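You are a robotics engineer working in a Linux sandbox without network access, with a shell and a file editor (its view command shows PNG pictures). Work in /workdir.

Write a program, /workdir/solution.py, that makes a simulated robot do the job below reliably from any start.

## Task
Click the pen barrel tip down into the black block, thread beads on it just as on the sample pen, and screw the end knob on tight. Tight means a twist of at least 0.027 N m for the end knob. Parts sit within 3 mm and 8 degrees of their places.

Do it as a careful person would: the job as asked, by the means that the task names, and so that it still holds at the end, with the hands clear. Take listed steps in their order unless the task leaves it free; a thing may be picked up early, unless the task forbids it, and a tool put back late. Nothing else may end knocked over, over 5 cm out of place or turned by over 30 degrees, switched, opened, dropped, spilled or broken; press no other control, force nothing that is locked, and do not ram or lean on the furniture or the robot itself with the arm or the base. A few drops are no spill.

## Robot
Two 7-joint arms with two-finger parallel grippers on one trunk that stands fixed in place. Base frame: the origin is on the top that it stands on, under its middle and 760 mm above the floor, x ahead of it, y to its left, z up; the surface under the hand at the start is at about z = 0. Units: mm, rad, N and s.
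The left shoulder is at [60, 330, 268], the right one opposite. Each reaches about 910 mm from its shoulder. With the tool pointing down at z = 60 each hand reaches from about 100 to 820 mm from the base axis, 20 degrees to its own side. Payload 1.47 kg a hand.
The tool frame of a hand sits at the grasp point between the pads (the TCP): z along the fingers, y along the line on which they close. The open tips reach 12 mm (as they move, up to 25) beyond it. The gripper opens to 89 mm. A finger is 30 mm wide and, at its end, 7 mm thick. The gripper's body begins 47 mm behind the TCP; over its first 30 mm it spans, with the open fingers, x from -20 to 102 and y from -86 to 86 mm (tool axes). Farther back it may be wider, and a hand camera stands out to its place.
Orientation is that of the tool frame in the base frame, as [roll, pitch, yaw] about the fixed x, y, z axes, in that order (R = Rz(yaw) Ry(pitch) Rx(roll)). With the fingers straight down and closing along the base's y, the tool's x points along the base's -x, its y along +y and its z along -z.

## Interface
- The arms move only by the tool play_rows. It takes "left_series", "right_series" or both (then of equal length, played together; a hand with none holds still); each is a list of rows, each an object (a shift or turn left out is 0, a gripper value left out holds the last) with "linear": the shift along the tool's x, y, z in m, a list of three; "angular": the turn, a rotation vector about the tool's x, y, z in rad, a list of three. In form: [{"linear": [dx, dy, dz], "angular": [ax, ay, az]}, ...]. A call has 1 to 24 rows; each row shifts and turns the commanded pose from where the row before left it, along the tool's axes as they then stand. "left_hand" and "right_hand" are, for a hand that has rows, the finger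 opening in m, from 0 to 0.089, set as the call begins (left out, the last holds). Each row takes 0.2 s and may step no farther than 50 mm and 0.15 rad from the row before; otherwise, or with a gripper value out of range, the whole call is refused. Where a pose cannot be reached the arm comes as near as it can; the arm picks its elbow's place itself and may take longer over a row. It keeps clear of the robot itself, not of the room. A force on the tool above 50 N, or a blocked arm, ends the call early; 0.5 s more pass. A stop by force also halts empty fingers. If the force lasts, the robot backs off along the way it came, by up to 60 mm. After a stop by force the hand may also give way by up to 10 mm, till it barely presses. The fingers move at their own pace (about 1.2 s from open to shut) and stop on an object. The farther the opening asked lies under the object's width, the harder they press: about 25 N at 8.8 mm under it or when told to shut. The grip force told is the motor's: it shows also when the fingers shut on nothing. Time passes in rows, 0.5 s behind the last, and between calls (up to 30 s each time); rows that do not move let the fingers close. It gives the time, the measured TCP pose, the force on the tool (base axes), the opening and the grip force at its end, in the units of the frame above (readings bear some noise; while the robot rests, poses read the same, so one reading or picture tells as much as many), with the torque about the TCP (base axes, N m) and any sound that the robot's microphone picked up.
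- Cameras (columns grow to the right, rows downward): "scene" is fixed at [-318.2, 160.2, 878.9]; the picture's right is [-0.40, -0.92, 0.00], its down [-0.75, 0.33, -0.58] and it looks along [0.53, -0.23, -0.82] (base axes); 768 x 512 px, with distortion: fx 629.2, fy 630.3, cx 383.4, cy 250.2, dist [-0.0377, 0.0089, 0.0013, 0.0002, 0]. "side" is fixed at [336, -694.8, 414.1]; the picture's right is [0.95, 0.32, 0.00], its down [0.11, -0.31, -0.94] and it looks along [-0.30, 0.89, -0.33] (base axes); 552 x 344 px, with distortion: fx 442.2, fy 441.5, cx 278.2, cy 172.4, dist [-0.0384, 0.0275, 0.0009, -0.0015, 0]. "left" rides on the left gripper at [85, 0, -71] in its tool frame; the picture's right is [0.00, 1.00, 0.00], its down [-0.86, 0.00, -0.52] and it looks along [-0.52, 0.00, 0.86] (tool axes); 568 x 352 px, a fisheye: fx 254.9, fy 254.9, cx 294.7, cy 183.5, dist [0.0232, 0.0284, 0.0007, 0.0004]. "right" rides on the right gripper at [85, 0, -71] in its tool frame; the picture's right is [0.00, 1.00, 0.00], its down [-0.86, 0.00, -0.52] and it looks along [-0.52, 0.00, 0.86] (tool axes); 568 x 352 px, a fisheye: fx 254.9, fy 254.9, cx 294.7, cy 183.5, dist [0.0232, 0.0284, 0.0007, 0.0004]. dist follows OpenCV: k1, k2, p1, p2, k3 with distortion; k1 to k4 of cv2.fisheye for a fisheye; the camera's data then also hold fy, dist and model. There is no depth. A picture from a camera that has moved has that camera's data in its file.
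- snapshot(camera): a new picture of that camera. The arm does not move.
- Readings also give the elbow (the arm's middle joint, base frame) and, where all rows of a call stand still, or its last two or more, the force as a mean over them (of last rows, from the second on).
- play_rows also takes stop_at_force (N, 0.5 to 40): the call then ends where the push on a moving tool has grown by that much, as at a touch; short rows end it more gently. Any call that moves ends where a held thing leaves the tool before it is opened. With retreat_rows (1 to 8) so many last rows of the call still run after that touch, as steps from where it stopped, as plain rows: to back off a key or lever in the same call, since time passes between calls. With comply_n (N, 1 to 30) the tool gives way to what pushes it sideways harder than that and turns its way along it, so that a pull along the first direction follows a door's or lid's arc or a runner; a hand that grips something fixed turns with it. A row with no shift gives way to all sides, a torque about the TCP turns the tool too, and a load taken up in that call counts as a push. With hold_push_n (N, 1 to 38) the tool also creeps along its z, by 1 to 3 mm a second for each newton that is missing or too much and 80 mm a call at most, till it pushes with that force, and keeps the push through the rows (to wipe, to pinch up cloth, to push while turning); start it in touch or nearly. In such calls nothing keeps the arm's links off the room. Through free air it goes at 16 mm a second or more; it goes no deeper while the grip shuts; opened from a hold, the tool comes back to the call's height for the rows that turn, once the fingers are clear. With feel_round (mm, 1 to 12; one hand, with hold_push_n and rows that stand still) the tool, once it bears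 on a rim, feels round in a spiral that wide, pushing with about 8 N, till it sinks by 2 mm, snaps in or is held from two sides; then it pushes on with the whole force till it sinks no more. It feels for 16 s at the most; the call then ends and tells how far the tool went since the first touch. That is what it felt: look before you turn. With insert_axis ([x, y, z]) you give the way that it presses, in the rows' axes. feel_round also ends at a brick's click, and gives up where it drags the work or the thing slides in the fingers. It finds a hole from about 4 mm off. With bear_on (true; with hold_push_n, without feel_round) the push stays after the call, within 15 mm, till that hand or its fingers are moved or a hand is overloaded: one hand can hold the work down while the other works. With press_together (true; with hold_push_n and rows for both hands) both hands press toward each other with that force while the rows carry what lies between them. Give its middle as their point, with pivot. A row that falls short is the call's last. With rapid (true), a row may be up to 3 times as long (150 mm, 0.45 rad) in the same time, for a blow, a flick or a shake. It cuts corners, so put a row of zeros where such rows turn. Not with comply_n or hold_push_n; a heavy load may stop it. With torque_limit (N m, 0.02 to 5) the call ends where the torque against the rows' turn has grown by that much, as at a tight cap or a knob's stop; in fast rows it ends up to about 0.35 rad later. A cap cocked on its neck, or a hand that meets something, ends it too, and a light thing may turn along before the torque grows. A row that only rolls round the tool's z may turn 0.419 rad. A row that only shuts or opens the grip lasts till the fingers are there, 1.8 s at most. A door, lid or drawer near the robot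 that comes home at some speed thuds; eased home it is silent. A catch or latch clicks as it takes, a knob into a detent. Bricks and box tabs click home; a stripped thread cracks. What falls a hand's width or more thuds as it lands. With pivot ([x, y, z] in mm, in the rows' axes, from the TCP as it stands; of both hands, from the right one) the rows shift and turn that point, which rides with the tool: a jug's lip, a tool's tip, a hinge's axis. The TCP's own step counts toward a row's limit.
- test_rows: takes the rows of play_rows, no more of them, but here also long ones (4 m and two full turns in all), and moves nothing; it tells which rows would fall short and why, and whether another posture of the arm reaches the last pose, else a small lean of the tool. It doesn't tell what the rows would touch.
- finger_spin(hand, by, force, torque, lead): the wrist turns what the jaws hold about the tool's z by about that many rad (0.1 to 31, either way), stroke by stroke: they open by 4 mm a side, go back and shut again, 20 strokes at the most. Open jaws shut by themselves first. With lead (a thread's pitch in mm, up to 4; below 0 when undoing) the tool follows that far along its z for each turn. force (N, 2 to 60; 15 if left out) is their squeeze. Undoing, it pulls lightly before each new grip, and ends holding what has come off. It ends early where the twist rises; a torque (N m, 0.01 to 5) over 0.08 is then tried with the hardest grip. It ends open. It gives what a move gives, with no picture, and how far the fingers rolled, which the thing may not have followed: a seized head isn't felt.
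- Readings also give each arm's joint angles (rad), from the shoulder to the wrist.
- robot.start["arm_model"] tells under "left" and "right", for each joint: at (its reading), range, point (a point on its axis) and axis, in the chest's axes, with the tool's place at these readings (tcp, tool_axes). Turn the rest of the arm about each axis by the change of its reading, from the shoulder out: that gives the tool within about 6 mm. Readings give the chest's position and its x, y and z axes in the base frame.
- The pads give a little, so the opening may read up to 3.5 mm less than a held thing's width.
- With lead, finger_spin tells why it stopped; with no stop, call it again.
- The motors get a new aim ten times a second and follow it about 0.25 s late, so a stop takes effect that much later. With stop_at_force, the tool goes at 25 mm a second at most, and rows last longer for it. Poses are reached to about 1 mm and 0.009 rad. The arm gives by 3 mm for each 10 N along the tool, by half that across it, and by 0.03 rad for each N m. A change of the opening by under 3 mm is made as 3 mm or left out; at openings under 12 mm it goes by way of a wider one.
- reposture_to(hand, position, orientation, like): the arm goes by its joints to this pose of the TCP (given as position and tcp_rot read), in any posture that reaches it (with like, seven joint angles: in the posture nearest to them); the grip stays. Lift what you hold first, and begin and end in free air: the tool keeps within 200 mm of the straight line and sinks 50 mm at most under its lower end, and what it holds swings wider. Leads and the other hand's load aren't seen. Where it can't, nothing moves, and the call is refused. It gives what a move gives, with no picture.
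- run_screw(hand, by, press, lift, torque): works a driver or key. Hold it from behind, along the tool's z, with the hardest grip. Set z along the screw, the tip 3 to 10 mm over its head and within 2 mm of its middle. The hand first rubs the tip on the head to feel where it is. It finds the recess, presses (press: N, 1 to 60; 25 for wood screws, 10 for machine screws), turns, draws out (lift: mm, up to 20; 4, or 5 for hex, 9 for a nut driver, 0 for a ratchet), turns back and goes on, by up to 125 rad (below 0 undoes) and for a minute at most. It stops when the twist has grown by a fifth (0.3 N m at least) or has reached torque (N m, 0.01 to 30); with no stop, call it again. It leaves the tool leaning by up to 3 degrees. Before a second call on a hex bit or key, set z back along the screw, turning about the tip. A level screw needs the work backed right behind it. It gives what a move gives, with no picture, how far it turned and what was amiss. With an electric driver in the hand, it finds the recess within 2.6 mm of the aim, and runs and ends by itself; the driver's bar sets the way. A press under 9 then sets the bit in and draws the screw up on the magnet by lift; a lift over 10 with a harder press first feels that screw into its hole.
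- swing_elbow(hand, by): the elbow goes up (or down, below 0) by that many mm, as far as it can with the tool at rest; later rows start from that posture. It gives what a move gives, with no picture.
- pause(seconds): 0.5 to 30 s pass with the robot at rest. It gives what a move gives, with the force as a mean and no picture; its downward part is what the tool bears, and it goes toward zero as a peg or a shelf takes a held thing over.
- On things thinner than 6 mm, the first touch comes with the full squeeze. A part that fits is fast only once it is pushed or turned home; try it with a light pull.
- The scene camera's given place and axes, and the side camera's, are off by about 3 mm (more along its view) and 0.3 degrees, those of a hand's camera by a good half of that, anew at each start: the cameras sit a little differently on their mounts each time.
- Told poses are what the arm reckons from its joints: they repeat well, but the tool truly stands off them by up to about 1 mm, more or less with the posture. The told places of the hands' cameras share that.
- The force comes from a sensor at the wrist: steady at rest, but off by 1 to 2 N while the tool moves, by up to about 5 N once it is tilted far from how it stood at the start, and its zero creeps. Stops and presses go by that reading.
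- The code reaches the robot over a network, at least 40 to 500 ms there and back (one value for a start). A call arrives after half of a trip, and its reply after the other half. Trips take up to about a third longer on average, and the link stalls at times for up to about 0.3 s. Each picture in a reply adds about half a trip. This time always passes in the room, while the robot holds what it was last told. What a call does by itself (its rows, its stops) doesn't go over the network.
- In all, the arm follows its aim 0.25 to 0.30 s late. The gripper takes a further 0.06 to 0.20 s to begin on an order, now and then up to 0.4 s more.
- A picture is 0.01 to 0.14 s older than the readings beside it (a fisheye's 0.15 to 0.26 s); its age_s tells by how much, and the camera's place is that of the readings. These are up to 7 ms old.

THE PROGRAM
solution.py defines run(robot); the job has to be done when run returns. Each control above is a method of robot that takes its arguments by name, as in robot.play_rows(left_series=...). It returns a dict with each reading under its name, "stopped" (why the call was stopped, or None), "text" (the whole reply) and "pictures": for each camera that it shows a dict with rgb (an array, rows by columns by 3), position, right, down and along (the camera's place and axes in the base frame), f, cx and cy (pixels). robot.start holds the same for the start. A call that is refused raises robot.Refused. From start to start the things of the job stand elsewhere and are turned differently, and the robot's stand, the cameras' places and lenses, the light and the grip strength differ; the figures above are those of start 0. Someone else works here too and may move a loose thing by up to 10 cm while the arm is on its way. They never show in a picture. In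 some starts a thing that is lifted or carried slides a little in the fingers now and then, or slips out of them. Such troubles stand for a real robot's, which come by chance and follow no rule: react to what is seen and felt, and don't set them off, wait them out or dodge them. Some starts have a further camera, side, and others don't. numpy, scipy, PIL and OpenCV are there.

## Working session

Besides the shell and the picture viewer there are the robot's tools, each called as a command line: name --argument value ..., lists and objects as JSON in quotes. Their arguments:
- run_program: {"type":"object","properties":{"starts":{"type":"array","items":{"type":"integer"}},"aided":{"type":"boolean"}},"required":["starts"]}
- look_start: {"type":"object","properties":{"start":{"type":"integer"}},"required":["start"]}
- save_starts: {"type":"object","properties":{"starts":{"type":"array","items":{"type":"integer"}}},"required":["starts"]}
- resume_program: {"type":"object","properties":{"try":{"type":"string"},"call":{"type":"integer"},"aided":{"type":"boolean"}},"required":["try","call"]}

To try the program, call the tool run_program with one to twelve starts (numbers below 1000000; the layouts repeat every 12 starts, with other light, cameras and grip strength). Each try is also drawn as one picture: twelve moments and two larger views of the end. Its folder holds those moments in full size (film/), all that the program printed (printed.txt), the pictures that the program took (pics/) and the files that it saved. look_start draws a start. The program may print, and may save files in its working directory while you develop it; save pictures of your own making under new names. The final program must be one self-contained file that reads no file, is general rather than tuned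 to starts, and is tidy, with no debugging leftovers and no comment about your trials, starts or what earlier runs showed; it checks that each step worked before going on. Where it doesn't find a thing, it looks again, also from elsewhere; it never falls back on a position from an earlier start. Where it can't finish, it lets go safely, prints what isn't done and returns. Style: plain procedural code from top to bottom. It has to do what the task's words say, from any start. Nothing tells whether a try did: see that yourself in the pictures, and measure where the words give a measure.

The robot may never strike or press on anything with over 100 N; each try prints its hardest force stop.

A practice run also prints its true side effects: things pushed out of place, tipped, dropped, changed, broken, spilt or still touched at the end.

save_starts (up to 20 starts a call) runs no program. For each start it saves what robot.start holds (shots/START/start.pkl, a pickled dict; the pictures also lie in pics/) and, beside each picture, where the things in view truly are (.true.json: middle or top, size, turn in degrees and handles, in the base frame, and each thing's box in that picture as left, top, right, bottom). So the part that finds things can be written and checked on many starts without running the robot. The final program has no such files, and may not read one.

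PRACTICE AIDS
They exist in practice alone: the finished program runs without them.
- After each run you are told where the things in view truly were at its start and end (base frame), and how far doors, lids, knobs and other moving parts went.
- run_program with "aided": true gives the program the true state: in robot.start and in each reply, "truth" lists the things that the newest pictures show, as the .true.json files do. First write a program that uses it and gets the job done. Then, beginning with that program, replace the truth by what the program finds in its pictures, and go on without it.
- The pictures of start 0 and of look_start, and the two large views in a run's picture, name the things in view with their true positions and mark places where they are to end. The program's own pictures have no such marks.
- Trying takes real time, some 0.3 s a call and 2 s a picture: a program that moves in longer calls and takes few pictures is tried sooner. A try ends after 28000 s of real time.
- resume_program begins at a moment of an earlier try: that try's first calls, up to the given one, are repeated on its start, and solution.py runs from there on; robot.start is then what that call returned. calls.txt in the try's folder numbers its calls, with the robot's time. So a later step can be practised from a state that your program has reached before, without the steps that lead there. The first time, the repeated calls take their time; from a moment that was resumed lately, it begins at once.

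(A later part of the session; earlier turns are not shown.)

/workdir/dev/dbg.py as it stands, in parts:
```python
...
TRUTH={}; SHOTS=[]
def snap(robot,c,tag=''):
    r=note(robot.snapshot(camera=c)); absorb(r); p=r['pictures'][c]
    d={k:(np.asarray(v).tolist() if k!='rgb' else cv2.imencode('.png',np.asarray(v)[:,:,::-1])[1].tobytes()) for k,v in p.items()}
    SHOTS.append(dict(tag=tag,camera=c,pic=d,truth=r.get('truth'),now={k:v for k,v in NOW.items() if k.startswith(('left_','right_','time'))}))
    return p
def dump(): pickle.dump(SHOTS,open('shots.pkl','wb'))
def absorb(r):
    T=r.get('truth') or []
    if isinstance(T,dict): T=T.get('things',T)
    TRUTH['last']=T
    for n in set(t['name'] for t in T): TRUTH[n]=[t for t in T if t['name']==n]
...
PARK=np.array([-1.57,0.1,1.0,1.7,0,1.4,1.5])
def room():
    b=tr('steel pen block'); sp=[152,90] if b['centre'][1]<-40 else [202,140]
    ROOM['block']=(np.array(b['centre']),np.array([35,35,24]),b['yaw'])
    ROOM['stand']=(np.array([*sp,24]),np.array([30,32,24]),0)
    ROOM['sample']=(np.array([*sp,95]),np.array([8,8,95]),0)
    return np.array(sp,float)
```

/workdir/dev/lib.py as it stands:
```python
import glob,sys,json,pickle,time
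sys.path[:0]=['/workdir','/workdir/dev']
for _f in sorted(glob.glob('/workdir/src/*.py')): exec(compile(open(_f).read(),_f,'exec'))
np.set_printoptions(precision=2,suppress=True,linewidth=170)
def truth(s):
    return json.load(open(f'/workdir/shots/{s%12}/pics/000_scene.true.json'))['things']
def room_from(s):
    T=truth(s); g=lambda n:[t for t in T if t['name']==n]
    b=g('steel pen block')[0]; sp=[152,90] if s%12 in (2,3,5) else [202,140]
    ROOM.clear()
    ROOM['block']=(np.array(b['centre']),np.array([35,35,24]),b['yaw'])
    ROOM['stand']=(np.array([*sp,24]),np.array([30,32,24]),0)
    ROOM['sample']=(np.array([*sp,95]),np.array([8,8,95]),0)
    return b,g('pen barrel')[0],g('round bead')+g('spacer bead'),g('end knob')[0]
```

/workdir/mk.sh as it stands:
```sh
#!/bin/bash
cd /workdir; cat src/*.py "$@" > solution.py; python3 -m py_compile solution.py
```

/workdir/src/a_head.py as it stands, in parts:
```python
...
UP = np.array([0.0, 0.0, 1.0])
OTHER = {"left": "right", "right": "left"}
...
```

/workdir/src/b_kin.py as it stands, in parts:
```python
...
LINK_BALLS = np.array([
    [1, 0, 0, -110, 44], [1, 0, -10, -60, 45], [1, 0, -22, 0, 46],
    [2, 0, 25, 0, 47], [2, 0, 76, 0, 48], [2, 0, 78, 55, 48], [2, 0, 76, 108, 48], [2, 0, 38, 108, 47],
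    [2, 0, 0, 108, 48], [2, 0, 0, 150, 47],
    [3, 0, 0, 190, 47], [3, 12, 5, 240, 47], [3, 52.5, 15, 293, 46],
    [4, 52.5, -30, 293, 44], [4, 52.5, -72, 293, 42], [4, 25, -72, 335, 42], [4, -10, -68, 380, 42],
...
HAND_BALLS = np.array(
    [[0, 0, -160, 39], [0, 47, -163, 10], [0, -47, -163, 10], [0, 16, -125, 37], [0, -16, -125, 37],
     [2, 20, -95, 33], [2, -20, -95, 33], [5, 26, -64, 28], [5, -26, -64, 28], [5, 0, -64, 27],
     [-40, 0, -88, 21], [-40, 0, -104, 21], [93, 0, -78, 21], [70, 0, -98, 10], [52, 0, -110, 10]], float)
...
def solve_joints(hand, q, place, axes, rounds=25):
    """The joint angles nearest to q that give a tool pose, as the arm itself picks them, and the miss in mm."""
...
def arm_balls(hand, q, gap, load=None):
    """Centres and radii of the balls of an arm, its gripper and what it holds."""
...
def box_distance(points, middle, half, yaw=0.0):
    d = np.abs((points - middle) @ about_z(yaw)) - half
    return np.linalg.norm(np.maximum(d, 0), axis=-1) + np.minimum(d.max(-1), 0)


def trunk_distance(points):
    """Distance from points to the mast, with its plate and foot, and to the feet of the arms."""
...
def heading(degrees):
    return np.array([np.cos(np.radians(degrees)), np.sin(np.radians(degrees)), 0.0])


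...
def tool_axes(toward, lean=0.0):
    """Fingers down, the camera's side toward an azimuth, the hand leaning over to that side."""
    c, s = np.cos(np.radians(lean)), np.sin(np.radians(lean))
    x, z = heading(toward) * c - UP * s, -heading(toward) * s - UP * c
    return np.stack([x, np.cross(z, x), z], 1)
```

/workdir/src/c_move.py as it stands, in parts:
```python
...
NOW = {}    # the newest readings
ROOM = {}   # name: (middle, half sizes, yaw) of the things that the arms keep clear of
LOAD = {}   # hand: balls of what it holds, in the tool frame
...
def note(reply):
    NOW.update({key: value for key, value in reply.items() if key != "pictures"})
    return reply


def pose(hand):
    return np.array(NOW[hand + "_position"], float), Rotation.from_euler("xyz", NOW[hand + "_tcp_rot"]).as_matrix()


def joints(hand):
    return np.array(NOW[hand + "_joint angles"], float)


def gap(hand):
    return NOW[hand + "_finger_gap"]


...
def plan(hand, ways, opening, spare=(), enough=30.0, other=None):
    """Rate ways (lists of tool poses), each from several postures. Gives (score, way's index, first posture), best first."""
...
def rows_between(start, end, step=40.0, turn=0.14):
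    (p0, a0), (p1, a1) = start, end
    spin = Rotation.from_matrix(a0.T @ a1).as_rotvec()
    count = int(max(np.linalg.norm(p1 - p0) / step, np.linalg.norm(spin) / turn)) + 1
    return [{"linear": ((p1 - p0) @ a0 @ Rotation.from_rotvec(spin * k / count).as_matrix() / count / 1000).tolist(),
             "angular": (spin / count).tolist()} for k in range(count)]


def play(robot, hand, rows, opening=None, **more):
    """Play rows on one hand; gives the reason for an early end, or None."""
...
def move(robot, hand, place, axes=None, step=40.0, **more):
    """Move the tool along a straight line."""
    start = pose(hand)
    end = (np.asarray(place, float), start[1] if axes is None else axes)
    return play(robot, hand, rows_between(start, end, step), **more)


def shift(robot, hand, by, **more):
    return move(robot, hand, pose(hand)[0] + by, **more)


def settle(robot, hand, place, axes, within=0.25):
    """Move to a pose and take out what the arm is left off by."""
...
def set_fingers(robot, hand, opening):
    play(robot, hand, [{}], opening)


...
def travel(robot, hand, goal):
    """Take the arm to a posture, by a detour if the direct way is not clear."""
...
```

run_program --starts '[0]' --aided true

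```text
start 0: the program ran to its end; ended at 46 s after 53 calls; force stops 0; side effects: none; picture: runs/011_start0/film.png
truly, at the start (base frame, mm): steel pen block middle [164.0, 2.0, 24.0], turned -104.0 degrees; round bead middle [79.0, 159.0, 12.0], turned -94.0 degrees; spacer bead middle [42.0, 246.0, 9.0], turned -94.0 degrees; round bead middle [125.0, 198.0, 12.0], turned -94.0 degrees; spacer bead middle [33.0, 121.0, 9.0], turned -94.0 degrees; round bead middle [85.0, 243.0, 12.0], turned -94.0 degrees; spacer bead middle [122.0, 156.0, 9.0], turned -94.0 degrees; round bead middle [39.0, 204.0, 12.0], turned -94.0 degrees; spacer bead middle [76.0, 118.0, 9.0], turned -94.0 degrees; round bead middle [118.0, 114.0, 12.0], turned -94.0 degrees; pen barrel middle [93.0, -114.0, 20.0], turned -144.0 degrees; end knob middle [82.0, 201.0, 13.0], turned -94.0 degrees; beaded pen middle [481.0, 70.0, 13.0], turned -108.0 degrees; mesh gift bag middle [499.0, 43.0, 1.0], turned -90.0 degrees; rainbow slider bag middle [550.0, 50.0, 7.0], turned -90.0 degrees; satin pouch middle [461.0, 30.0, 2.0], turned -90.0 degrees
truly, at the end (base frame, mm): steel pen block middle [164.0, 2.0, 24.0], turned -104.0 degrees; round bead middle [79.0, 159.0, 12.0], turned -94.0 degrees; spacer bead middle [42.0, 246.0, 9.0], turned -94.0 degrees; round bead middle [125.0, 198.0, 12.0], turned -94.0 degrees; spacer bead middle [33.0, 121.0, 9.0], turned -94.0 degrees; round bead middle [85.0, 243.0, 12.0], turned -94.0 degrees; spacer bead middle [122.0, 156.0, 9.0], turned -94.0 degrees; round bead middle [39.0, 204.0, 12.0], turned -94.0 degrees; spacer bead middle [76.0, 118.0, 9.0], turned -94.0 degrees; round bead middle [118.0, 114.0, 12.0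], turned -94.0 degrees; pen barrel middle [93.0, -114.0, 20.0], turned -144.0 degrees; end knob middle [82.0, 201.0, 13.0], turned -94.0 degrees; sample pen middle [202.0, 140.0, 100.0], turned -90.0 degrees; bead board middle [80.0, 180.0, 3.0], turned -94.0 degrees; sample stand middle [203.0, 140.0, 24.0], turned -90.0 degrees; rubber stamp middle [480.0, 550.0, 39.0], turned -80.0 degrees
20 -102 3.7 [(-6, False), (-3, False), (0, False), (3, False), (6, False), (10, False)]
25 -102 7.3 [(-6, False), (-3, False), (0, False), (3, False), (6, False), (10, False)]
30 -102 8.8 [(-6, False), (-3, False), (0, False), (3, False), (6, False), (10, True)]
25 -75 2.1 [(-6, False), (-3, False), (0, False), (3, False), (6, False), (10, True)]
-45 90 8.7 [(-6, False), (-3, False), (0, False), (3, True), (6, True), (10, True)]
-45 120 7.0 [(-6, False), (-3, False), (0, False), (3, False), (6, False), (10, True)]
-50 15 10.396823118198784 no way
-40 135 7.5 [(-6, False), (-3, False), (0, False), (3, False), (6, False), (10, False)]
right hand would fall short: row 7 (row 7: the arm would meet the robot's body; short by 16.0 mm and 0.0 rad; another posture of the arm reaches the last pose)
```

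```bash
cd /workdir && cat > dev/e8.py <<'E'
import re
def run(robot):
    note(robot.start); absorb(robot.start); room()
    travel(robot,'left',PARK); play(robot,'right',[{}],20)
    at=np.array([42.,246,9])
    out=(at-[60,330,9]);out/=np.linalg.norm(out)
    def test(hand,lean,z):
        A=tool_axes(z,lean);p=np.r_[at[:2],6.3]+np.sign(lean)*1*heading(z)-25*A[:,2]-A[:,0]*15*np.sign(lean)
        hi=p+UP*250+np.sign(lean)*heading(z)*60+out*20
        way=[(hi,A),(p+UP*30+out*30,A),(p+out*20,A),(p,A)]
        r=plan(hand,[way],20)
        if not r: print(hand,lean,z,'noplan');return
        s=travel(robot,hand,r[0][2])
        if s: print(hand,lean,z,r[0][0],s);return
        rows=rows_between(way[0],way[1])+rows_between(way[1],way[2]);n=len(rows)
        rows+=rows_between(way[2],(p-out*8,A),2.01)
        t=robot.test_rows(**{hand+'_series':rows})['text']
        m=re.search(r'row (\d+): ([^;]*); short by ([\d.]+)',t)
        print(hand,lean,z,'%.1f'%r[0][0],n,len(rows),m and (20-2*(int(m[1])-n),m[2][-16:],m[3]),'another' in t)
    for lean,z in ((20,-102),(25,-102),(30,-102),(35,-102),(30,-80),(30,-120),(-45,78),(-50,78),(-45,100),(-50,100)): test('right',lean,z)
    travel(robot,'right',PARK);play(robot,'left',[{}],20)
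    for lean,z in ((20,-102),(25,-102),(30,-102),(30,-80),(-45,78),(-45,100)): test('left',lean,z)
E
./mk.sh dev/dbg.py dev/e8.py
```

```text
(no output)
```

run_program --starts '[0]' --aided true

```text
start 0: the program ran to its end; ended at 94 s after 56 calls; force stops 0; side effects: none; picture: runs/012_start0/film.png
truly, at the start (base frame, mm): steel pen block middle [164.0, 2.0, 24.0], turned -104.0 degrees; round bead middle [79.0, 159.0, 12.0], turned -94.0 degrees; spacer bead middle [42.0, 246.0, 9.0], turned -94.0 degrees; round bead middle [125.0, 198.0, 12.0], turned -94.0 degrees; spacer bead middle [33.0, 121.0, 9.0], turned -94.0 degrees; round bead middle [85.0, 243.0, 12.0], turned -94.0 degrees; spacer bead middle [122.0, 156.0, 9.0], turned -94.0 degrees; round bead middle [39.0, 204.0, 12.0], turned -94.0 degrees; spacer bead middle [76.0, 118.0, 9.0], turned -94.0 degrees; round bead middle [118.0, 114.0, 12.0], turned -94.0 degrees; pen barrel middle [93.0, -114.0, 20.0], turned -144.0 degrees; end knob middle [82.0, 201.0, 13.0], turned -94.0 degrees; beaded pen middle [481.0, 70.0, 13.0], turned -108.0 degrees; mesh gift bag middle [499.0, 43.0, 1.0], turned -90.0 degrees; rainbow slider bag middle [550.0, 50.0, 7.0], turned -90.0 degrees; satin pouch middle [461.0, 30.0, 2.0], turned -90.0 degrees
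truly, at the end (base frame, mm): steel pen block middle [164.0, 2.0, 24.0], turned -104.0 degrees; round bead middle [79.0, 159.0, 12.0], turned -94.0 degrees; spacer bead middle [42.0, 246.0, 9.0], turned -94.0 degrees; round bead middle [125.0, 198.0, 12.0], turned -94.0 degrees; spacer bead middle [33.0, 121.0, 9.0], turned -94.0 degrees; round bead middle [85.0, 243.0, 12.0], turned -94.0 degrees; spacer bead middle [122.0, 156.0, 9.0], turned -94.0 degrees; round bead middle [39.0, 204.0, 12.0], turned -94.0 degrees; spacer bead middle [76.0, 118.0, 9.0], turned -94.0 degrees; round bead middle [118.0, 114.0, 12.0], turned -94.0 degrees; pen barrel middle [93.0, -114.0, 20.0], turned -144.0 degrees; end knob middle [82.0, 201.0, 13.0], turned -94.0 degrees; sample pen middle [202.0, 140.0, 100.0], turned -90.0 degrees; bead board middle [80.0, 180.0, 3.0], turned -94.0 degrees; sample stand middle [203.0, 140.0, 24.0], turned -90.0 degrees; filled resin mould middle [505.0, -450.0, 7.0], turned -90.0 degrees
truly, parts that move: badge press lever turns from -80 (shut) to 6 (open) degrees: -80 at the start, -80 to -80 on the way, -80 at the end
right 20 -102 3.6 7 21 None False
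right 25 -102 7.1 7 21 None False
right 30 -102 8.6 7 21 None False
right 35 -102 7.1 7 21 None False
right 30 -80 -3.4 7 21 None False
right 30 -120 2.1 7 21 None False
right -45 78 -23.8 7 21 (26, "the robot's body", '34.0') False
right -50 78 -40.4 7 21 (30, "the robot's body", '4.0') False
right -45 100 -23.3 7 21 None False
right -50 100 -26.3 7 21 None False
left 20 -102 -59.9 7 21 None False
left 25 -102 -35.5 7 21 None False
left 30 -102 -16.2 7 21 None False
left 30 -80 -24.1 7 21 None False
left -45 78 -22.4 7 21 (26, "the robot's body", '34.0') False
left -45 100 9.1 7 21 None False
```

```bash
cd /workdir && python3 - <<'E'
s=open('dev/e8.py').read()
s=s.replace("""'another' in t)""","""t[:260])""")
s=s.replace("((20,-102),(25,-102),(30,-102),(35,-102),(30,-80),(30,-120),(-45,78),(-50,78),(-45,100),(-50,100))","((20,-102),(30,-102),(35,-102),(-45,100))").replace("((20,-102),(25,-102),(30,-102),(30,-80),(-45,78),(-45,100))","((30,-102),(-45,100))")
open('dev/e8.py','w').write(s)
E
./mk.sh dev/dbg.py dev/e8.py
```

```text
(no output)
```

run_program --starts '[0]'

```text
start 0: the program crashed; ended at 0 s after 0 calls; force stops 0; side effects: none; picture: runs/013_start0/film.png
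truly, at the start (base frame, mm): steel pen block middle [164.0, 2.0, 24.0], turned -104.0 degrees; round bead middle [79.0, 159.0, 12.0], turned -94.0 degrees; spacer bead middle [42.0, 246.0, 9.0], turned -94.0 degrees; round bead middle [125.0, 198.0, 12.0], turned -94.0 degrees; spacer bead middle [33.0, 121.0, 9.0], turned -94.0 degrees; round bead middle [85.0, 243.0, 12.0], turned -94.0 degrees; spacer bead middle [122.0, 156.0, 9.0], turned -94.0 degrees; round bead middle [39.0, 204.0, 12.0], turned -94.0 degrees; spacer bead middle [76.0, 118.0, 9.0], turned -94.0 degrees; round bead middle [118.0, 114.0, 12.0], turned -94.0 degrees; pen barrel middle [93.0, -114.0, 20.0], turned -144.0 degrees; end knob middle [82.0, 201.0, 13.0], turned -94.0 degrees; beaded pen middle [481.0, 70.0, 13.0], turned -108.0 degrees; mesh gift bag middle [499.0, 43.0, 1.0], turned -90.0 degrees; rainbow slider bag middle [550.0, 50.0, 7.0], turned -90.0 degrees; satin pouch middle [461.0, 30.0, 2.0], turned -90.0 degrees
truly, at the end (base frame, mm): steel pen block middle [164.0, 2.0, 24.0], turned -104.0 degrees; round bead middle [79.0, 159.0, 12.0], turned -94.0 degrees; spacer bead middle [42.0, 246.0, 9.0], turned -94.0 degrees; round bead middle [125.0, 198.0, 12.0], turned -94.0 degrees; spacer bead middle [33.0, 121.0, 9.0], turned -94.0 degrees; round bead middle [85.0, 243.0, 12.0], turned -94.0 degrees; spacer bead middle [122.0, 156.0, 9.0], turned -94.0 degrees; round bead middle [39.0, 204.0, 12.0], turned -94.0 degrees; spacer bead middle [76.0, 118.0, 9.0], turned -94.0 degrees; round bead middle [118.0, 114.0, 12.0], turned -94.0 degrees; pen barrel middle [93.0, -114.0, 20.0], turned -144.0 degrees; end knob middle [82.0, 201.0, 13.0], turned -94.0 degrees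; beaded pen middle [481.0, 70.0, 13.0], turned -108.0 degrees; mesh gift bag middle [499.0, 43.0, 1.0], turned -90.0 degrees; rainbow slider bag middle [550.0, 50.0, 7.0], turned -90.0 degrees; satin pouch middle [461.0, 30.0, 2.0], turned -90.0 degrees
Traceback (most recent call last):
  File "solution.py", line 384, in run
    note(robot.start); absorb(robot.start); room()
                                            ~~~~^^
  File "solution.py", line 377, in room
    b=tr('steel pen block'); sp=[152,90] if b['centre'][1]<-40 else [202,140]
  File "solution.py", line 371, in tr
    def tr(n,i=0): return TRUTH[n][i]
                          ~~~~~^^^
KeyError: 'steel pen block'
```

run_program --starts '[0]' --aided true

```text
start 0: the program ran to its end; ended at 46 s after 27 calls; force stops 0; side effects: none; picture: runs/014_start0/film.png
truly, at the start (base frame, mm): steel pen block middle [164.0, 2.0, 24.0], turned -104.0 degrees; round bead middle [79.0, 159.0, 12.0], turned -94.0 degrees; spacer bead middle [42.0, 246.0, 9.0], turned -94.0 degrees; round bead middle [125.0, 198.0, 12.0], turned -94.0 degrees; spacer bead middle [33.0, 121.0, 9.0], turned -94.0 degrees; round bead middle [85.0, 243.0, 12.0], turned -94.0 degrees; spacer bead middle [122.0, 156.0, 9.0], turned -94.0 degrees; round bead middle [39.0, 204.0, 12.0], turned -94.0 degrees; spacer bead middle [76.0, 118.0, 9.0], turned -94.0 degrees; round bead middle [118.0, 114.0, 12.0], turned -94.0 degrees; pen barrel middle [93.0, -114.0, 20.0], turned -144.0 degrees; end knob middle [82.0, 201.0, 13.0], turned -94.0 degrees; beaded pen middle [481.0, 70.0, 13.0], turned -108.0 degrees; mesh gift bag middle [499.0, 43.0, 1.0], turned -90.0 degrees; rainbow slider bag middle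 [550.0, 50.0, 7.0], turned -90.0 degrees; satin pouch middle [461.0, 30.0, 2.0], turned -90.0 degrees
truly, at the end (base frame, mm): steel pen block middle [164.0, 2.0, 24.0], turned -104.0 degrees; round bead middle [79.0, 159.0, 12.0], turned -94.0 degrees; spacer bead middle [42.0, 246.0, 9.0], turned -94.0 degrees; round bead middle [125.0, 198.0, 12.0], turned -94.0 degrees; spacer bead middle [33.0, 121.0, 9.0], turned -94.0 degrees; round bead middle [85.0, 243.0, 12.0], turned -94.0 degrees; spacer bead middle [122.0, 156.0, 9.0], turned -94.0 degrees; round bead middle [39.0, 204.0, 12.0], turned -94.0 degrees; spacer bead middle [76.0, 118.0, 9.0], turned -94.0 degrees; round bead middle [118.0, 114.0, 12.0], turned -94.0 degrees; pen barrel middle [93.0, -114.0, 20.0], turned -144.0 degrees; end knob middle [82.0, 201.0, 13.0], turned -94.0 degrees; sample pen middle [202.0, 140.0, 100.0], turned -90.0 degrees; bead board middle [80.0, 180.0, 3.0], turned -94.0 degrees; sample stand middle [203.0, 140.0, 24.0], turned -90.0 degrees; filled resin mould middle [505.0, -450.0, 7.0], turned -90.0 degrees
truly, parts that move: badge press lever turns from -80 (shut) to 6 (open) degrees: -80 at the start, -80 to -80 on the way, -80 at the end
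right 20 -102 3.6 7 21 None every row is in reach
right 30 -102 8.6 7 21 None every row is in reach
right 35 -102 7.1 7 21 None every row is in reach
right -45 100 -23.3 7 21 None every row is in reach
left 30 -102 -16.2 7 21 None every row is in reach
left -45 100 9.1 7 21 None every row is in reach
```

```bash
cd /workdir && cat > dev/e8.py <<'E'
import re
def run(robot):
    note(robot.start); absorb(robot.start); room()
    travel(robot,'left',PARK); play(robot,'right',[{}],20)
    at=np.array([42.,246,9])
    out=(at-[60,330,9]);out/=np.linalg.norm(out)
    def test(hand,lean,z):
        A=tool_axes(z,lean);p=np.r_[at[:2],7.3]+np.sign(lean)*1*heading(z)-25*A[:,2]-A[:,0]*15*np.sign(lean)
        hi=p+UP*250+np.sign(lean)*heading(z)*60+out*20
        way=[(hi,A),(p+UP*30+out*25,A),(p+out*15,A),(p,A)]
        r=plan(hand,[way],20)
        if not r: print(hand,lean,z,'noplan');return
        s=travel(robot,hand,r[0][2])
        if s: print(hand,lean,z,r[0][0],s);return
        res=[]
        for w in way[1:3]+[(p-out*6,A)]:
            s=move(robot,hand,*w,stop_at_force=4 if w[0][2]<p[2]+5 else 20); res.append(pose(hand)[0]-w[0])
            if s: print('   ',s[:100]);break
        print(hand,lean,z,'%.1f'%r[0][0],'beyond %.1f'%((p-pose(hand)[0])@out),*res,NOW['text'][:100] if 'short' in NOW['text'] else '')
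        for w in way[2::-1]: move(robot,hand,*w)
    for lean,z in ((20,-102),(28,-102),(33,-102),(-40,100),(-45,90)): test('right',lean,z)
    travel(robot,'right',PARK);play(robot,'left',[{}],20)
    for lean,z in ((-45,100),): test('left',lean,z)
E
./mk.sh dev/dbg.py dev/e8.py
```

```text
(no output)
```

run_program --starts '[0]' --aided true

```text
start 0: the program ran to its end; ended at 159 s after 58 calls; force stops 0; side effects: none; picture: runs/015_start0/film.png
truly, at the start (base frame, mm): steel pen block middle [164.0, 2.0, 24.0], turned -104.0 degrees; round bead middle [79.0, 159.0, 12.0], turned -94.0 degrees; spacer bead middle [42.0, 246.0, 9.0], turned -94.0 degrees; round bead middle [125.0, 198.0, 12.0], turned -94.0 degrees; spacer bead middle [33.0, 121.0, 9.0], turned -94.0 degrees; round bead middle [85.0, 243.0, 12.0], turned -94.0 degrees; spacer bead middle [122.0, 156.0, 9.0], turned -94.0 degrees; round bead middle [39.0, 204.0, 12.0], turned -94.0 degrees; spacer bead middle [76.0, 118.0, 9.0], turned -94.0 degrees; round bead middle [118.0, 114.0, 12.0], turned -94.0 degrees; pen barrel middle [93.0, -114.0, 20.0], turned -144.0 degrees; end knob middle [82.0, 201.0, 13.0], turned -94.0 degrees; beaded pen middle [481.0, 70.0, 13.0], turned -108.0 degrees; mesh gift bag middle [499.0, 43.0, 1.0], turned -90.0 degrees; rainbow slider bag middle [550.0, 50.0, 7.0], turned -90.0 degrees; satin pouch middle [461.0, 30.0, 2.0], turned -90.0 degrees
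truly, at the end (base frame, mm): steel pen block middle [164.0, 2.0, 24.0], turned -104.0 degrees; round bead middle [79.0, 159.0, 12.0], turned -94.0 degrees; spacer bead middle [42.0, 246.0, 9.0], turned -94.0 degrees; round bead middle [125.0, 198.0, 12.0], turned -94.0 degrees; spacer bead middle [33.0, 121.0, 9.0], turned -94.0 degrees; round bead middle [85.0, 243.0, 12.0], turned -94.0 degrees; spacer bead middle [122.0, 156.0, 9.0], turned -94.0 degrees; round bead middle [39.0, 204.0, 12.0], turned -94.0 degrees; spacer bead middle [76.0, 118.0, 9.0], turned -94.0 degrees; round bead middle [118.0, 114.0, 12.0], turned -94.0 degrees; pen barrel middle [93.0, -114.0, 20.0], turned -144.0 degrees; end knob middle [82.0, 201.0, 13.0], turned -94.0 degrees; sample pen middle [202.0, 140.0, 100.0], turned -90.0 degrees; bead board middle [80.0, 180.0, 3.0], turned -94.0 degrees; sample stand middle [203.0, 140.0, 24.0], turned -90.0 degrees; filled resin mould middle [505.0, -450.0, 7.0], turned -90.0 degrees
truly, parts that move: badge press lever turns from -80 (shut) to 6 (open) degrees: -80 at the start, -80 to -80 on the way, -80 at the end
right 20 -102 3.7 beyond -10.9 [ 1.49 -0.1  -0.22] [0.2  0.22 0.28] [ -2.9  -16.71   0.28] time_s: 22.9
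left_position: [471.7, 600.4, 323.6]
left_tcp_rot: [-3.131, 0.084, 2.073]
left_force: [
right 28 -102 8.2 beyond -7.5 [-0.87  0.65 -0.22] [0.24 0.57 0.18] [ -2.86 -13.16  -0.12] time_s: 42.4
left_position: [471.7, 600.4, 323.6]
left_tcp_rot: [-3.131, 0.084, 2.073]
left_force: [
right 33 -102 9.6 beyond -6.1 [0.46 0.84 0.56] [-0.63 -0.64 -0.04] [ -2.23 -11.88  -0.24] time_s: 62.1
left_position: [471.7, 600.4, 323.6]
left_tcp_rot: [-3.131, 0.084, 2.073]
left_force: [
right -40 100 -13.2 beyond -10.9 [ 0.87 -0.26 -0.49] [-0.23 -0.34  0.31] [ -3.63 -16.47  -0.09] time_s: 89.3
left_position: [471.7, 600.4, 323.6]
left_tcp_rot: [-3.131, 0.084, 2.073]
left_force: [
right -45 90 -2.4 beyond -2.0 [-0.06 -0.18  0.22] [0.24 0.04 0.72] [-1.66 -7.8   0.32] time_s: 116.4
left_position: [471.7, 600.4, 323.6]
left_tcp_rot: [-3.131, 0.084, 2.073]
left_force: 
left -45 100 9.2 beyond -0.9 [1.14 0.99 0.42] [-0.16 -0.18 -0.78] [-2.36 -6.52 -0.38] time_s: 153.7
left_position: [42.3, 237.4, 35.2]
left_tcp_rot: [-3.14, -0.78, 1.74]
left_force: [-0.
```

```bash
cd /workdir && cat >> dev/lib.py <<'E'
def why(hand,q,opening,other=None):
    pts,rad=arm_balls(hand,q,opening,LOAD.get(hand)); link=np.concatenate([LINK_BALLS[:,0],np.full(len(rad)-len(LINK_BALLS),7)])
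    out={}
    def put(n,d): i=np.argmin(d); out[n]=(round(float(d[i])),int(link[i]),int(i-len(LINK_BALLS)) if link[i]==7 else int(i))
    put('trunk',np.where(link>=3,trunk_distance(pts)-rad,999))
    put('table',np.where(np.arange(len(rad))<len(LINK_BALLS)+len(HAND_BALLS),pts[:,2]-rad,999))
    for n,b in ROOM.items(): put(n,box_distance(pts,*b)-rad)
    fp,fr=arm_balls(OTHER[hand],*(other or (joints(OTHER[hand]),gap(OTHER[hand]))))
    put('other',np.where(link>=3,(np.linalg.norm(pts[:,None]-fp,axis=-1)-fr).min(1)-rad,999))
    put('own',np.where(link>=6,(np.linalg.norm(pts[:,None]-pts[link<=2],axis=-1)-rad[link<=2]).min(1)-rad,999))
    return {k:v for k,v in out.items() if v[0]<30}
E
cat > dev/p3.py <<'E'
from lib import *
PARK=np.array([-1.57,0.1,1.0,1.7,0,1.4,1.5])
NOW['left_joint angles']=PARK;NOW['left_finger_gap']=89
room_from(0)
at=np.array([42.,246,9]);out=(at-[60,330,9]);out/=np.linalg.norm(out)
for lean,z,short in ((20,-102,10.9),(28,-102,7.5),(33,-102,6.1),(-40,100,10.9),(-45,90,2.0),(-50,95,0),(-50,105,0),(-55,105,0)):
    A=tool_axes(z,lean);p=np.r_[at[:2],7.3]+np.sign(lean)*1*heading(z)-25*A[:,2]-A[:,0]*15*np.sign(lean)
    hi=p+UP*250+np.sign(lean)*heading(z)*60+out*20
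    way=[(hi,A),(p+UP*30+out*25,A),(p+out*15,A),(p,A)]
    r=plan('right',[way],20);q=r[0][2];print(lean,z,r[0][0],q)
    for w in [way[0],((hi+p)/2,A),(p+out*short,A)]:
        q,_=solve_joints('right',q,*w);print('    ',why('right',q,20))
E
python3 dev/p3.py
```

```text
20 -102 3.740441413291641 [ 1.69 -0.15 -0.01  2.15 -0.15  0.81 -2.74]
     {}
     {}
     {'trunk': (10, 7, 32), 'other': (24, 7, 10)}
28 -102 8.154966848074269 [ 1.7  -0.24 -0.02  2.29 -0.26  0.63 -2.64]
     {'trunk': (28, 7, 12)}
     {}
     {'trunk': (9, 7, 32)}
33 -102 9.590029907671088 [ 2.03 -0.29 -0.34  2.36 -0.52  0.56 -2.44]
     {'trunk': (22, 7, 12)}
     {}
     {'trunk': (9, 7, 32)}
-40 100 -13.205501693962677 [-0.84  0.45  2.4   2.5  -0.47  0.31  0.16]
     {}
     {}
     {'trunk': (-3, 6, 26), 'other': (18, 7, 12)}
-45 90 -2.3819467231870988 [ 1.8  -0.37 -0.23  2.59 -0.49  0.14  0.43]
     {}
     {'trunk': (-15, 6, 26)}
     {'trunk': (-40, 6, 26), 'other': (20, 7, 12)}
-50 95 -7.826185395642009 [ 1.73 -0.37 -0.09  2.68  0.2  -0.04 -0.24]
     {}
     {}
     {'trunk': (-10, 6, 26)}
-50 105 -13.87533603487947 [-0.91  0.46  2.43  2.65 -0.09  0.02 -0.3 ]
     {}
     {}
     {'trunk': (-11, 6, 25)}
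-55 105 -33.22190402951141 [-0.84  0.48  2.37  2.71  0.02 -0.13 -0.42]
     {}
     {}
     {'trunk': (-31, 6, 25), 'block': (13, 5, 24)}
```

```bash
cd /workdir && cat > dev/e8.py <<'E'
def run(robot):
    note(robot.start); absorb(robot.start); room()
    travel(robot,'left',PARK); play(robot,'right',[{}],20)
    at=np.array([42.,246,9])
    out=(at-[60,330,9]);out/=np.linalg.norm(out)
    def test(hand,lean,z):
        A=tool_axes(z,lean);p=np.r_[at[:2],6.3]+np.sign(lean)*1*heading(z)-25*A[:,2]-A[:,0]*15*np.sign(lean)
        hi=p+UP*250+np.sign(lean)*heading(z)*60+out*20
        way=[(hi,A),(p+UP*30+out*15,A),(p+out*15+UP*2,A),(p,A)]
        r=plan(hand,[way],20)
        s=travel(robot,hand,r[0][2])
        for w in way[1:3]: move(robot,hand,*w)
        shift(robot,hand,-UP*6,stop_at_force=2); z0=pose(hand)[0][2]
        move(robot,hand,np.r_[(p-out*3)[:2],z0+0.3],A)
        print(lean,'short',(pose(hand)[0]-p)@out,'dz',z0-p[2],pose(hand)[0][2]-p[2]);snap(robot,hand,'a')
        set_fingers(robot,hand,0);snap(robot,hand,'b');g=gap(hand);p0=pose(hand)[0]
        shift(robot,hand,UP*30);snap(robot,hand,'c');t=min(TRUTH['spacer bead'],key=lambda t:np.linalg.norm(np.array(t['centre'])-at))
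        print('   gap',g,gap(hand),t['centre'],t['tilt'],(np.array(t['centre'])-pose(hand)[0])@A)
        move(robot,hand,p0+UP*0.3);set_fingers(robot,hand,20)
        for w in way[1::-1]: move(robot,hand,*w)
    for lean,z in ((28,-102),(20,-102),(33,-102),(17,-85)): test('right',lean,z)
    dump()
E
./mk.sh dev/dbg.py dev/e8.py
```

```text
(no output)
```

run_program --starts '[0]' --aided true

```text
start 0: the program ran to its end; ended at 90 s after 63 calls; force stops 0; side effects: none; picture: runs/016_start0/film.png
truly, at the start (base frame, mm): steel pen block middle [164.0, 2.0, 24.0], turned -104.0 degrees; round bead middle [79.0, 159.0, 12.0], turned -94.0 degrees; spacer bead middle [42.0, 246.0, 9.0], turned -94.0 degrees; round bead middle [125.0, 198.0, 12.0], turned -94.0 degrees; spacer bead middle [33.0, 121.0, 9.0], turned -94.0 degrees; round bead middle [85.0, 243.0, 12.0], turned -94.0 degrees; spacer bead middle [122.0, 156.0, 9.0], turned -94.0 degrees; round bead middle [39.0, 204.0, 12.0], turned -94.0 degrees; spacer bead middle [76.0, 118.0, 9.0], turned -94.0 degrees; round bead middle [118.0, 114.0, 12.0], turned -94.0 degrees; pen barrel middle [93.0, -114.0, 20.0], turned -144.0 degrees; end knob middle [82.0, 201.0, 13.0], turned -94.0 degrees; beaded pen middle [481.0, 70.0, 13.0], turned -108.0 degrees; mesh gift bag middle [499.0, 43.0, 1.0], turned -90.0 degrees; rainbow slider bag middle [550.0, 50.0, 7.0], turned -90.0 degrees; satin pouch middle [461.0, 30.0, 2.0], turned -90.0 degrees
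truly, at the end (base frame, mm): steel pen block middle [164.0, 2.0, 24.0], turned -104.0 degrees; round bead middle [79.0, 159.0, 12.0], turned -94.0 degrees; spacer bead middle [45.0, 250.0, 9.0], turned -94.0 degrees; round bead middle [125.0, 198.0, 12.0], turned -94.0 degrees; spacer bead middle [33.0, 121.0, 9.0], turned -94.0 degrees; round bead middle [85.0, 243.0, 12.0], turned -94.0 degrees; spacer bead middle [121.0, 156.0, 9.0], turned -94.0 degrees; round bead middle [39.0, 204.0, 12.0], turned -94.0 degrees; spacer bead middle [76.0, 117.0, 9.0], turned -94.0 degrees; round bead middle [118.0, 114.0, 12.0], turned -94.0 degrees; pen barrel middle [93.0, -114.0, 20.0], turned -144.0 degrees; end knob middle [88.0, 172.0, 13.0], turned -102.0 degrees; sample pen middle [202.0, 140.0, 100.0], turned -90.0 degrees; bead board middle [80.0, 180.0, 3.0], turned -94.0 degrees; rubber stamp middle [480.0, 550.0, 39.0], turned -80.0 degrees; sample stand middle [203.0, 140.0, 24.0], turned -90.0 degrees
truly, parts that move: flamingo pencil pouch flap turns from 0 (shut) to 40 (open) degrees: -0 at the start, -0 to -0 on the way, -0 at the end
28 short 7.303150907138269 dz 0.28423673673846395 0.28423673673846395
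   gap 0.0 0.0 [43.0, 248.0, 9.0] 0 [ 6.67 -0.51 33.03]
20 short 11.759664468520365 dz 0.17738233046726037 0.47738233046725753
   gap 0.0 0.0 [44.0, 248.0, 9.0] 0 [ 4.31 -1.18 40.68]
33 short 5.49316401645091 dz 0.463650276138992 0.5636502761389934
   gap 0.0 0.0 [45.0, 250.0, 9.0] 0 [ 6.6  -1.89 32.68]
17 short 18.026091299284115 dz 33.40680553008306 33.30680553008307
   gap 0.0 0.0 [45.0, 250.0, 9.0] 0 [ 6.   -8.34 71.05]
```

```bash
cd /workdir && cat > dev/p3.py <<'E'
from lib import *
PARK=np.array([-1.57,0.1,1.0,1.7,0,1.4,1.5])
for h in ('left','right'): NOW[h+'_joint angles']=PARK;NOW[h+'_finger_gap']=30
for s,at in ((0,[42.,246,9]),(6,[29.,245,9])):
  b,*_=room_from(s);ROOM['pen']=(np.r_[b['centre'][:2],90],np.array([8,8,91]),0)
  at=np.array(at);out=(at-[60,330,9]);out/=np.linalg.norm(out)
  for hand in ('right','left'):
    for lean in (-42,-47,-52,-58):
        ways=[];azs=np.arange(-30,200,7.5)
        for z in azs:
            A=tool_axes(z,lean);p=np.r_[at[:2],6.3]+np.sign(lean)*0.7*heading(z)-25*A[:,2]-A[:,0]*15*np.sign(lean)
            ways.append([(p+UP*250+np.sign(lean)*heading(z)*40,A),(p+UP*25,A),(p,A)])
        r=plan(hand,ways,18)
        seen=[]
        for sc,i,q in r:
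            if i in seen: continue
            seen.append(i)
            for t in np.linspace(0,1,10): q2,_=solve_joints(hand,q if t==0 else q2,ways[i][0][0]*(1-t)+ways[i][2][0]*t,ways[i][0][1])
            print(s,hand,lean,azs[i],'%.1f'%sc,q2,why(hand,q2,18))
            if len(seen)==2: break
E
python3 dev/p3.py
```

```text
0 right -42 22.5 8.8 [ 1.2   0.8   0.77  1.83 -1.46  1.25  2.35] {'trunk': (2, 7, 34), 'other': (15, 7, 12)}
0 right -42 15.0 8.1 [ 1.26  0.84  0.75  1.74 -1.38  1.33  2.39] {'trunk': (2, 7, 31), 'other': (17, 7, 12)}
0 right -47 7.5 9.7 [-0.5  -1.09  2.18  1.71  0.04  0.86  1.78] {'trunk': (3, 7, 31), 'other': (22, 7, 12)}
0 right -47 90.0 9.2 [ 1.25  0.52  0.32  2.08 -2.84  0.27  2.71] {'trunk': (5, 7, 24), 'other': (23, 7, 12)}
0 right -52 127.5 10.0 [ 1.36  0.51  0.1   2.13  1.91  0.58 -2.56] {'trunk': (4, 7, 24), 'sample': (12, 6, 30), 'pen': (27, 6, 28)}
0 right -52 120.0 9.8 [ 1.49  0.49  0.    2.16  2.14  0.55 -2.61] {'trunk': (4, 7, 24), 'pen': (12, 6, 28)}
0 right -58 15.0 8.2 [-0.39 -1.17  2.14  1.78 -0.12  0.78  1.89] {'trunk': (5, 7, 25), 'table': (24, 7, 10)}
0 right -58 127.5 7.2 [ 1.32  0.53  0.09  2.16  2.    0.72 -2.68] {'trunk': (5, 7, 24), 'table': (24, 7, 10), 'sample': (13, 7, 1), 'pen': (13, 6, 28)}
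0 left -42 52.5 7.4 [ 1.09 -0.3   1.09  2.95  0.17  1.08  2.83] {'trunk': (1, 7, 34), 'own': (11, 7, 12)}
0 left -42 105.0 7.3 [-0.53  0.44  1.83  2.95 -0.33  1.11 -2.69] {'trunk': (1, 7, 24), 'sample': (25, 5, 24), 'own': (12, 7, 12)}
0 left -47 22.5 8.9 [ 1.34 -0.22  1.17  2.95 -0.04  1.06  2.85] {'trunk': (3, 7, 34), 'own': (22, 7, 12)}
0 left -47 112.5 8.5 [-0.41  0.29  1.67  2.89 -0.14  1.11 -2.8 ] {'trunk': (2, 7, 24), 'sample': (14, 5, 24), 'own': (23, 7, 12)}
0 left -52 105.0 2.2 [ 0.13  0.27  1.24  2.8  -0.13  1.17 -2.86] {'trunk': (5, 7, 24), 'sample': (20, 5, 24), 'pen': (26, 6, 28)}
0 left -52 112.5 2.2 [ 0.01  0.26  1.27  2.82 -0.09  1.15 -2.86] {'trunk': (4, 7, 24), 'sample': (5, 5, 24), 'pen': (11, 6, 28)}
0 left -58 165.0 -1.9 [-0.7   0.3   1.22  2.92  0.05  1.08 -2.8 ] {'trunk': (-5, 7, 16), 'table': (24, 7, 10), 'stand': (23, 7, 11), 'sample': (12, 7, 2), 'own': (28, 7, 12)}
0 left -58 105.0 -2.3 [ 0.19  0.53  1.1   2.71 -0.31  1.28 -2.68] {'trunk': (7, 7, 24), 'table': (24, 7, 10), 'sample': (22, 5, 24), 'pen': (15, 6, 28)}
6 right -42 127.5 12.7 [ 1.2   0.53  0.4   2.09  1.62  0.27 -2.28] {'trunk': (6, 7, 24), 'other': (20, 7, 12)}
6 right -42 135.0 11.9 [ 1.33  0.52  0.21  2.08  1.47  0.44 -2.22] {'trunk': (6, 7, 21), 'sample': (15, 6, 28), 'pen': (13, 5, 24), 'other': (22, 7, 12)}
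6 right -47 127.5 13.7 [ 1.41  0.5   0.12  2.11  1.84  0.47 -2.44] {'trunk': (7, 7, 24), 'sample': (26, 6, 28), 'pen': (21, 5, 24), 'other': (27, 7, 12)}
6 right -47 120.0 12.4 [ 1.04  0.58  0.56  2.07  2.11  0.21 -2.73] {'trunk': (7, 7, 24), 'pen': (24, 6, 28), 'other': (27, 7, 12)}
6 right -52 127.5 14.6 [ 0.87  0.63  0.67  2.1   1.9   0.31 -2.72] {'trunk': (9, 7, 24), 'sample': (24, 6, 30), 'pen': (21, 5, 24)}
6 right -52 15.0 14.1 [-0.41 -1.11  2.16  1.79 -0.06  0.76  1.82] {'trunk': (7, 7, 25)}
6 right -58 15.0 8.2 [-0.38 -1.18  2.14  1.75 -0.11  0.81  1.89] {'trunk': (6, 7, 25), 'table': (24, 7, 10)}
6 right -58 22.5 8.2 [-0.32 -1.15  2.12  1.89 -0.18  0.63  1.88] {'trunk': (10, 7, 34), 'table': (24, 7, 10)}
6 left -42 45.0 12.0 [ 1.19 -0.28  1.1   2.94  0.15  1.08  2.85] {'trunk': (6, 7, 34), 'own': (16, 7, 12)}
6 left -42 37.5 11.4 [ 1.29 -0.29  1.09  2.95  0.13  1.07  2.81] {'trunk': (5, 7, 34), 'own': (17, 7, 12)}
6 left -47 15.0 11.4 [ 1.44 -0.2   1.19  2.94 -0.07  1.06  2.86] {'trunk': (7, 7, 34), 'own': (27, 7, 12)}
6 left -47 112.5 10.9 [-0.35  0.35  1.64  2.9  -0.17  1.1  -2.72] {'trunk': (7, 7, 24), 'sample': (13, 5, 24), 'pen': (13, 6, 28), 'own': (27, 7, 12)}
6 left -52 97.5 4.4 [ 0.29  0.28  1.21  2.79 -0.13  1.17 -2.85] {'trunk': (9, 7, 24), 'pen': (7, 6, 28)}
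6 left -52 127.5 -0.5 [-0.26  0.24  1.4   2.88  0.03  1.1  -2.84] {'trunk': (9, 7, 24), 'sample': (1, 5, 24)}
6 left -58 97.5 -8.1 [ 0.34  0.54  1.1   2.69 -0.31  1.28 -2.67] {'trunk': (1, 6, 30), 'table': (24, 7, 10), 'pen': (-6, 6, 27)}
6 left -58 165.0 -8.9 [-0.81  0.4   1.3   2.96 -0.04  1.05 -2.69] {'trunk': (-12, 7, 15), 'table': (24, 7, 10), 'stand': (27, 7, 11), 'sample': (8, 6, 30), 'own': (28, 7, 12)}
```

```bash
cd /workdir && cat > dev/e8.py <<'E'
def run(robot):
    note(robot.start); absorb(robot.start); room()
    travel(robot,'left',PARK); play(robot,'right',[{}],18)
    at=np.array([42.,246,9])
    out=(at-[60,330,9]);out/=np.linalg.norm(out)
    def test(hand,lean,z):
        A=tool_axes(z,lean);p=np.r_[at[:2],6.3]+np.sign(lean)*0.3*heading(z)-25*A[:,2]-A[:,0]*15*np.sign(lean)
        hi=p+UP*250+np.sign(lean)*heading(z)*40
        way=[(hi,A),(p+UP*25,A),(p+UP*2,A),(p,A)]
        r=plan(hand,[way],18)
        s=travel(robot,hand,r[0][2])
        if s or r[0][0]<3: print(lean,z,s,r[0][0]);return
        for w in way[1:3]: move(robot,hand,*w)
        settle(robot,hand,*way[2]);m=pose(hand)[0]-way[2][0]
        print(lean,z,'%.1f'%r[0][0],'miss',m)
        if np.linalg.norm(m)<3:
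            shift(robot,hand,-UP*6,stop_at_force=2); z0=pose(hand)[0][2]
            move(robot,hand,np.r_[p[:2],z0+0.3],A)
            print('   short',pose(hand)[0]-p,'dz',z0-p[2]);snap(robot,hand,'a')
            set_fingers(robot,hand,0);snap(robot,hand,'b');g=gap(hand);p0=pose(hand)[0]
            shift(robot,hand,UP*30);snap(robot,hand,'c');t=min(TRUTH['spacer bead'],key=lambda t:np.linalg.norm(np.array(t['centre'])-at))
            print('   gap',g,gap(hand),t['centre'],t['tilt'],(np.array(t['centre'])-pose(hand)[0])@A)
            move(robot,hand,p0+UP*0.3);set_fingers(robot,hand,18)
        for w in way[1::-1]: move(robot,hand,*w)
    for lean,z in ((-52,120),(-47,90),(-52,100),(-47,7.5),(-50,82),(-42,22)): test('right',lean,z)
    dump()
E
./mk.sh dev/dbg.py dev/e8.py
```

```text
(no output)
```

run_program --starts '[0]' --aided true

```text
start 0: the program ran to its end; ended at 65 s after 37 calls; force stops 0; side effects: none; picture: runs/017_start0/film.png
truly, at the start (base frame, mm): steel pen block middle [164.0, 2.0, 24.0], turned -104.0 degrees; round bead middle [79.0, 159.0, 12.0], turned -94.0 degrees; spacer bead middle [42.0, 246.0, 9.0], turned -94.0 degrees; round bead middle [125.0, 198.0, 12.0], turned -94.0 degrees; spacer bead middle [33.0, 121.0, 9.0], turned -94.0 degrees; round bead middle [85.0, 243.0, 12.0], turned -94.0 degrees; spacer bead middle [122.0, 156.0, 9.0], turned -94.0 degrees; round bead middle [39.0, 204.0, 12.0], turned -94.0 degrees; spacer bead middle [76.0, 118.0, 9.0], turned -94.0 degrees; round bead middle [118.0, 114.0, 12.0], turned -94.0 degrees; pen barrel middle [93.0, -114.0, 20.0], turned -144.0 degrees; end knob middle [82.0, 201.0, 13.0], turned -94.0 degrees; beaded pen middle [481.0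, 70.0, 13.0], turned -108.0 degrees; mesh gift bag middle [499.0, 43.0, 1.0], turned -90.0 degrees; rainbow slider bag middle [550.0, 50.0, 7.0], turned -90.0 degrees; satin pouch middle [461.0, 30.0, 2.0], turned -90.0 degrees
truly, at the end (base frame, mm): steel pen block middle [164.0, 2.0, 24.0], turned -104.0 degrees; round bead middle [79.0, 159.0, 12.0], turned -94.0 degrees; spacer bead middle [42.0, 246.0, 9.0], turned -94.0 degrees; round bead middle [125.0, 198.0, 12.0], turned -94.0 degrees; spacer bead middle [33.0, 121.0, 9.0], turned -94.0 degrees; round bead middle [85.0, 243.0, 12.0], turned -94.0 degrees; spacer bead middle [122.0, 156.0, 9.0], turned -94.0 degrees; round bead middle [39.0, 204.0, 12.0], turned -94.0 degrees; spacer bead middle [76.0, 118.0, 9.0], turned -94.0 degrees; round bead middle [118.0, 114.0, 12.0], turned -94.0 degrees; pen barrel middle [93.0, -114.0, 20.0], turned -144.0 degrees; end knob middle [82.0, 201.0, 13.0], turned -94.0 degrees; sample pen middle [202.0, 140.0, 100.0], turned -90.0 degrees; bead board middle [80.0, 180.0, 3.0], turned -94.0 degrees; rubber stamp middle [480.0, 550.0, 39.0], turned -80.0 degrees; ink pad middle [460.0, 680.0, 8.0], turned -90.0 degrees
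truly, parts that move: flamingo pencil pouch zip slider slides from 0 (shut) to 209 (open) mm: 0 at the start, 0 to 0 on the way, 0 at the end
-52 120 9.5 miss [ 3.22 -5.98 62.39]
-47 90 8.8 miss [ 0.2  -5.75 55.68]
-52 100 None -26.840057214969498
-47 7.5 no way 9.548891080328612
-50 82 None -12.297893067285113
-42 22 8.7 miss [-10.65  -4.5   86.98]
```

```bash
cd /workdir && python3 - <<'E'
s=open('dev/e8.py').read()
s=s.replace("heading(z)*40","heading(z)*40+out*40").replace("(p+UP*25,A),(p+UP*2,A)","(p+UP*25+out*25,A),(p+UP*2,A)")
s=s.replace("((-52,120),(-47,90),(-52,100),(-47,7.5),(-50,82),(-42,22))","((-52,120),(-47,90),(-52,110),(-47,105),(-42,22))")
open('dev/e8.py','w').write(s)
E
./mk.sh dev/dbg.py dev/e8.py
```

```text
(no output)
```

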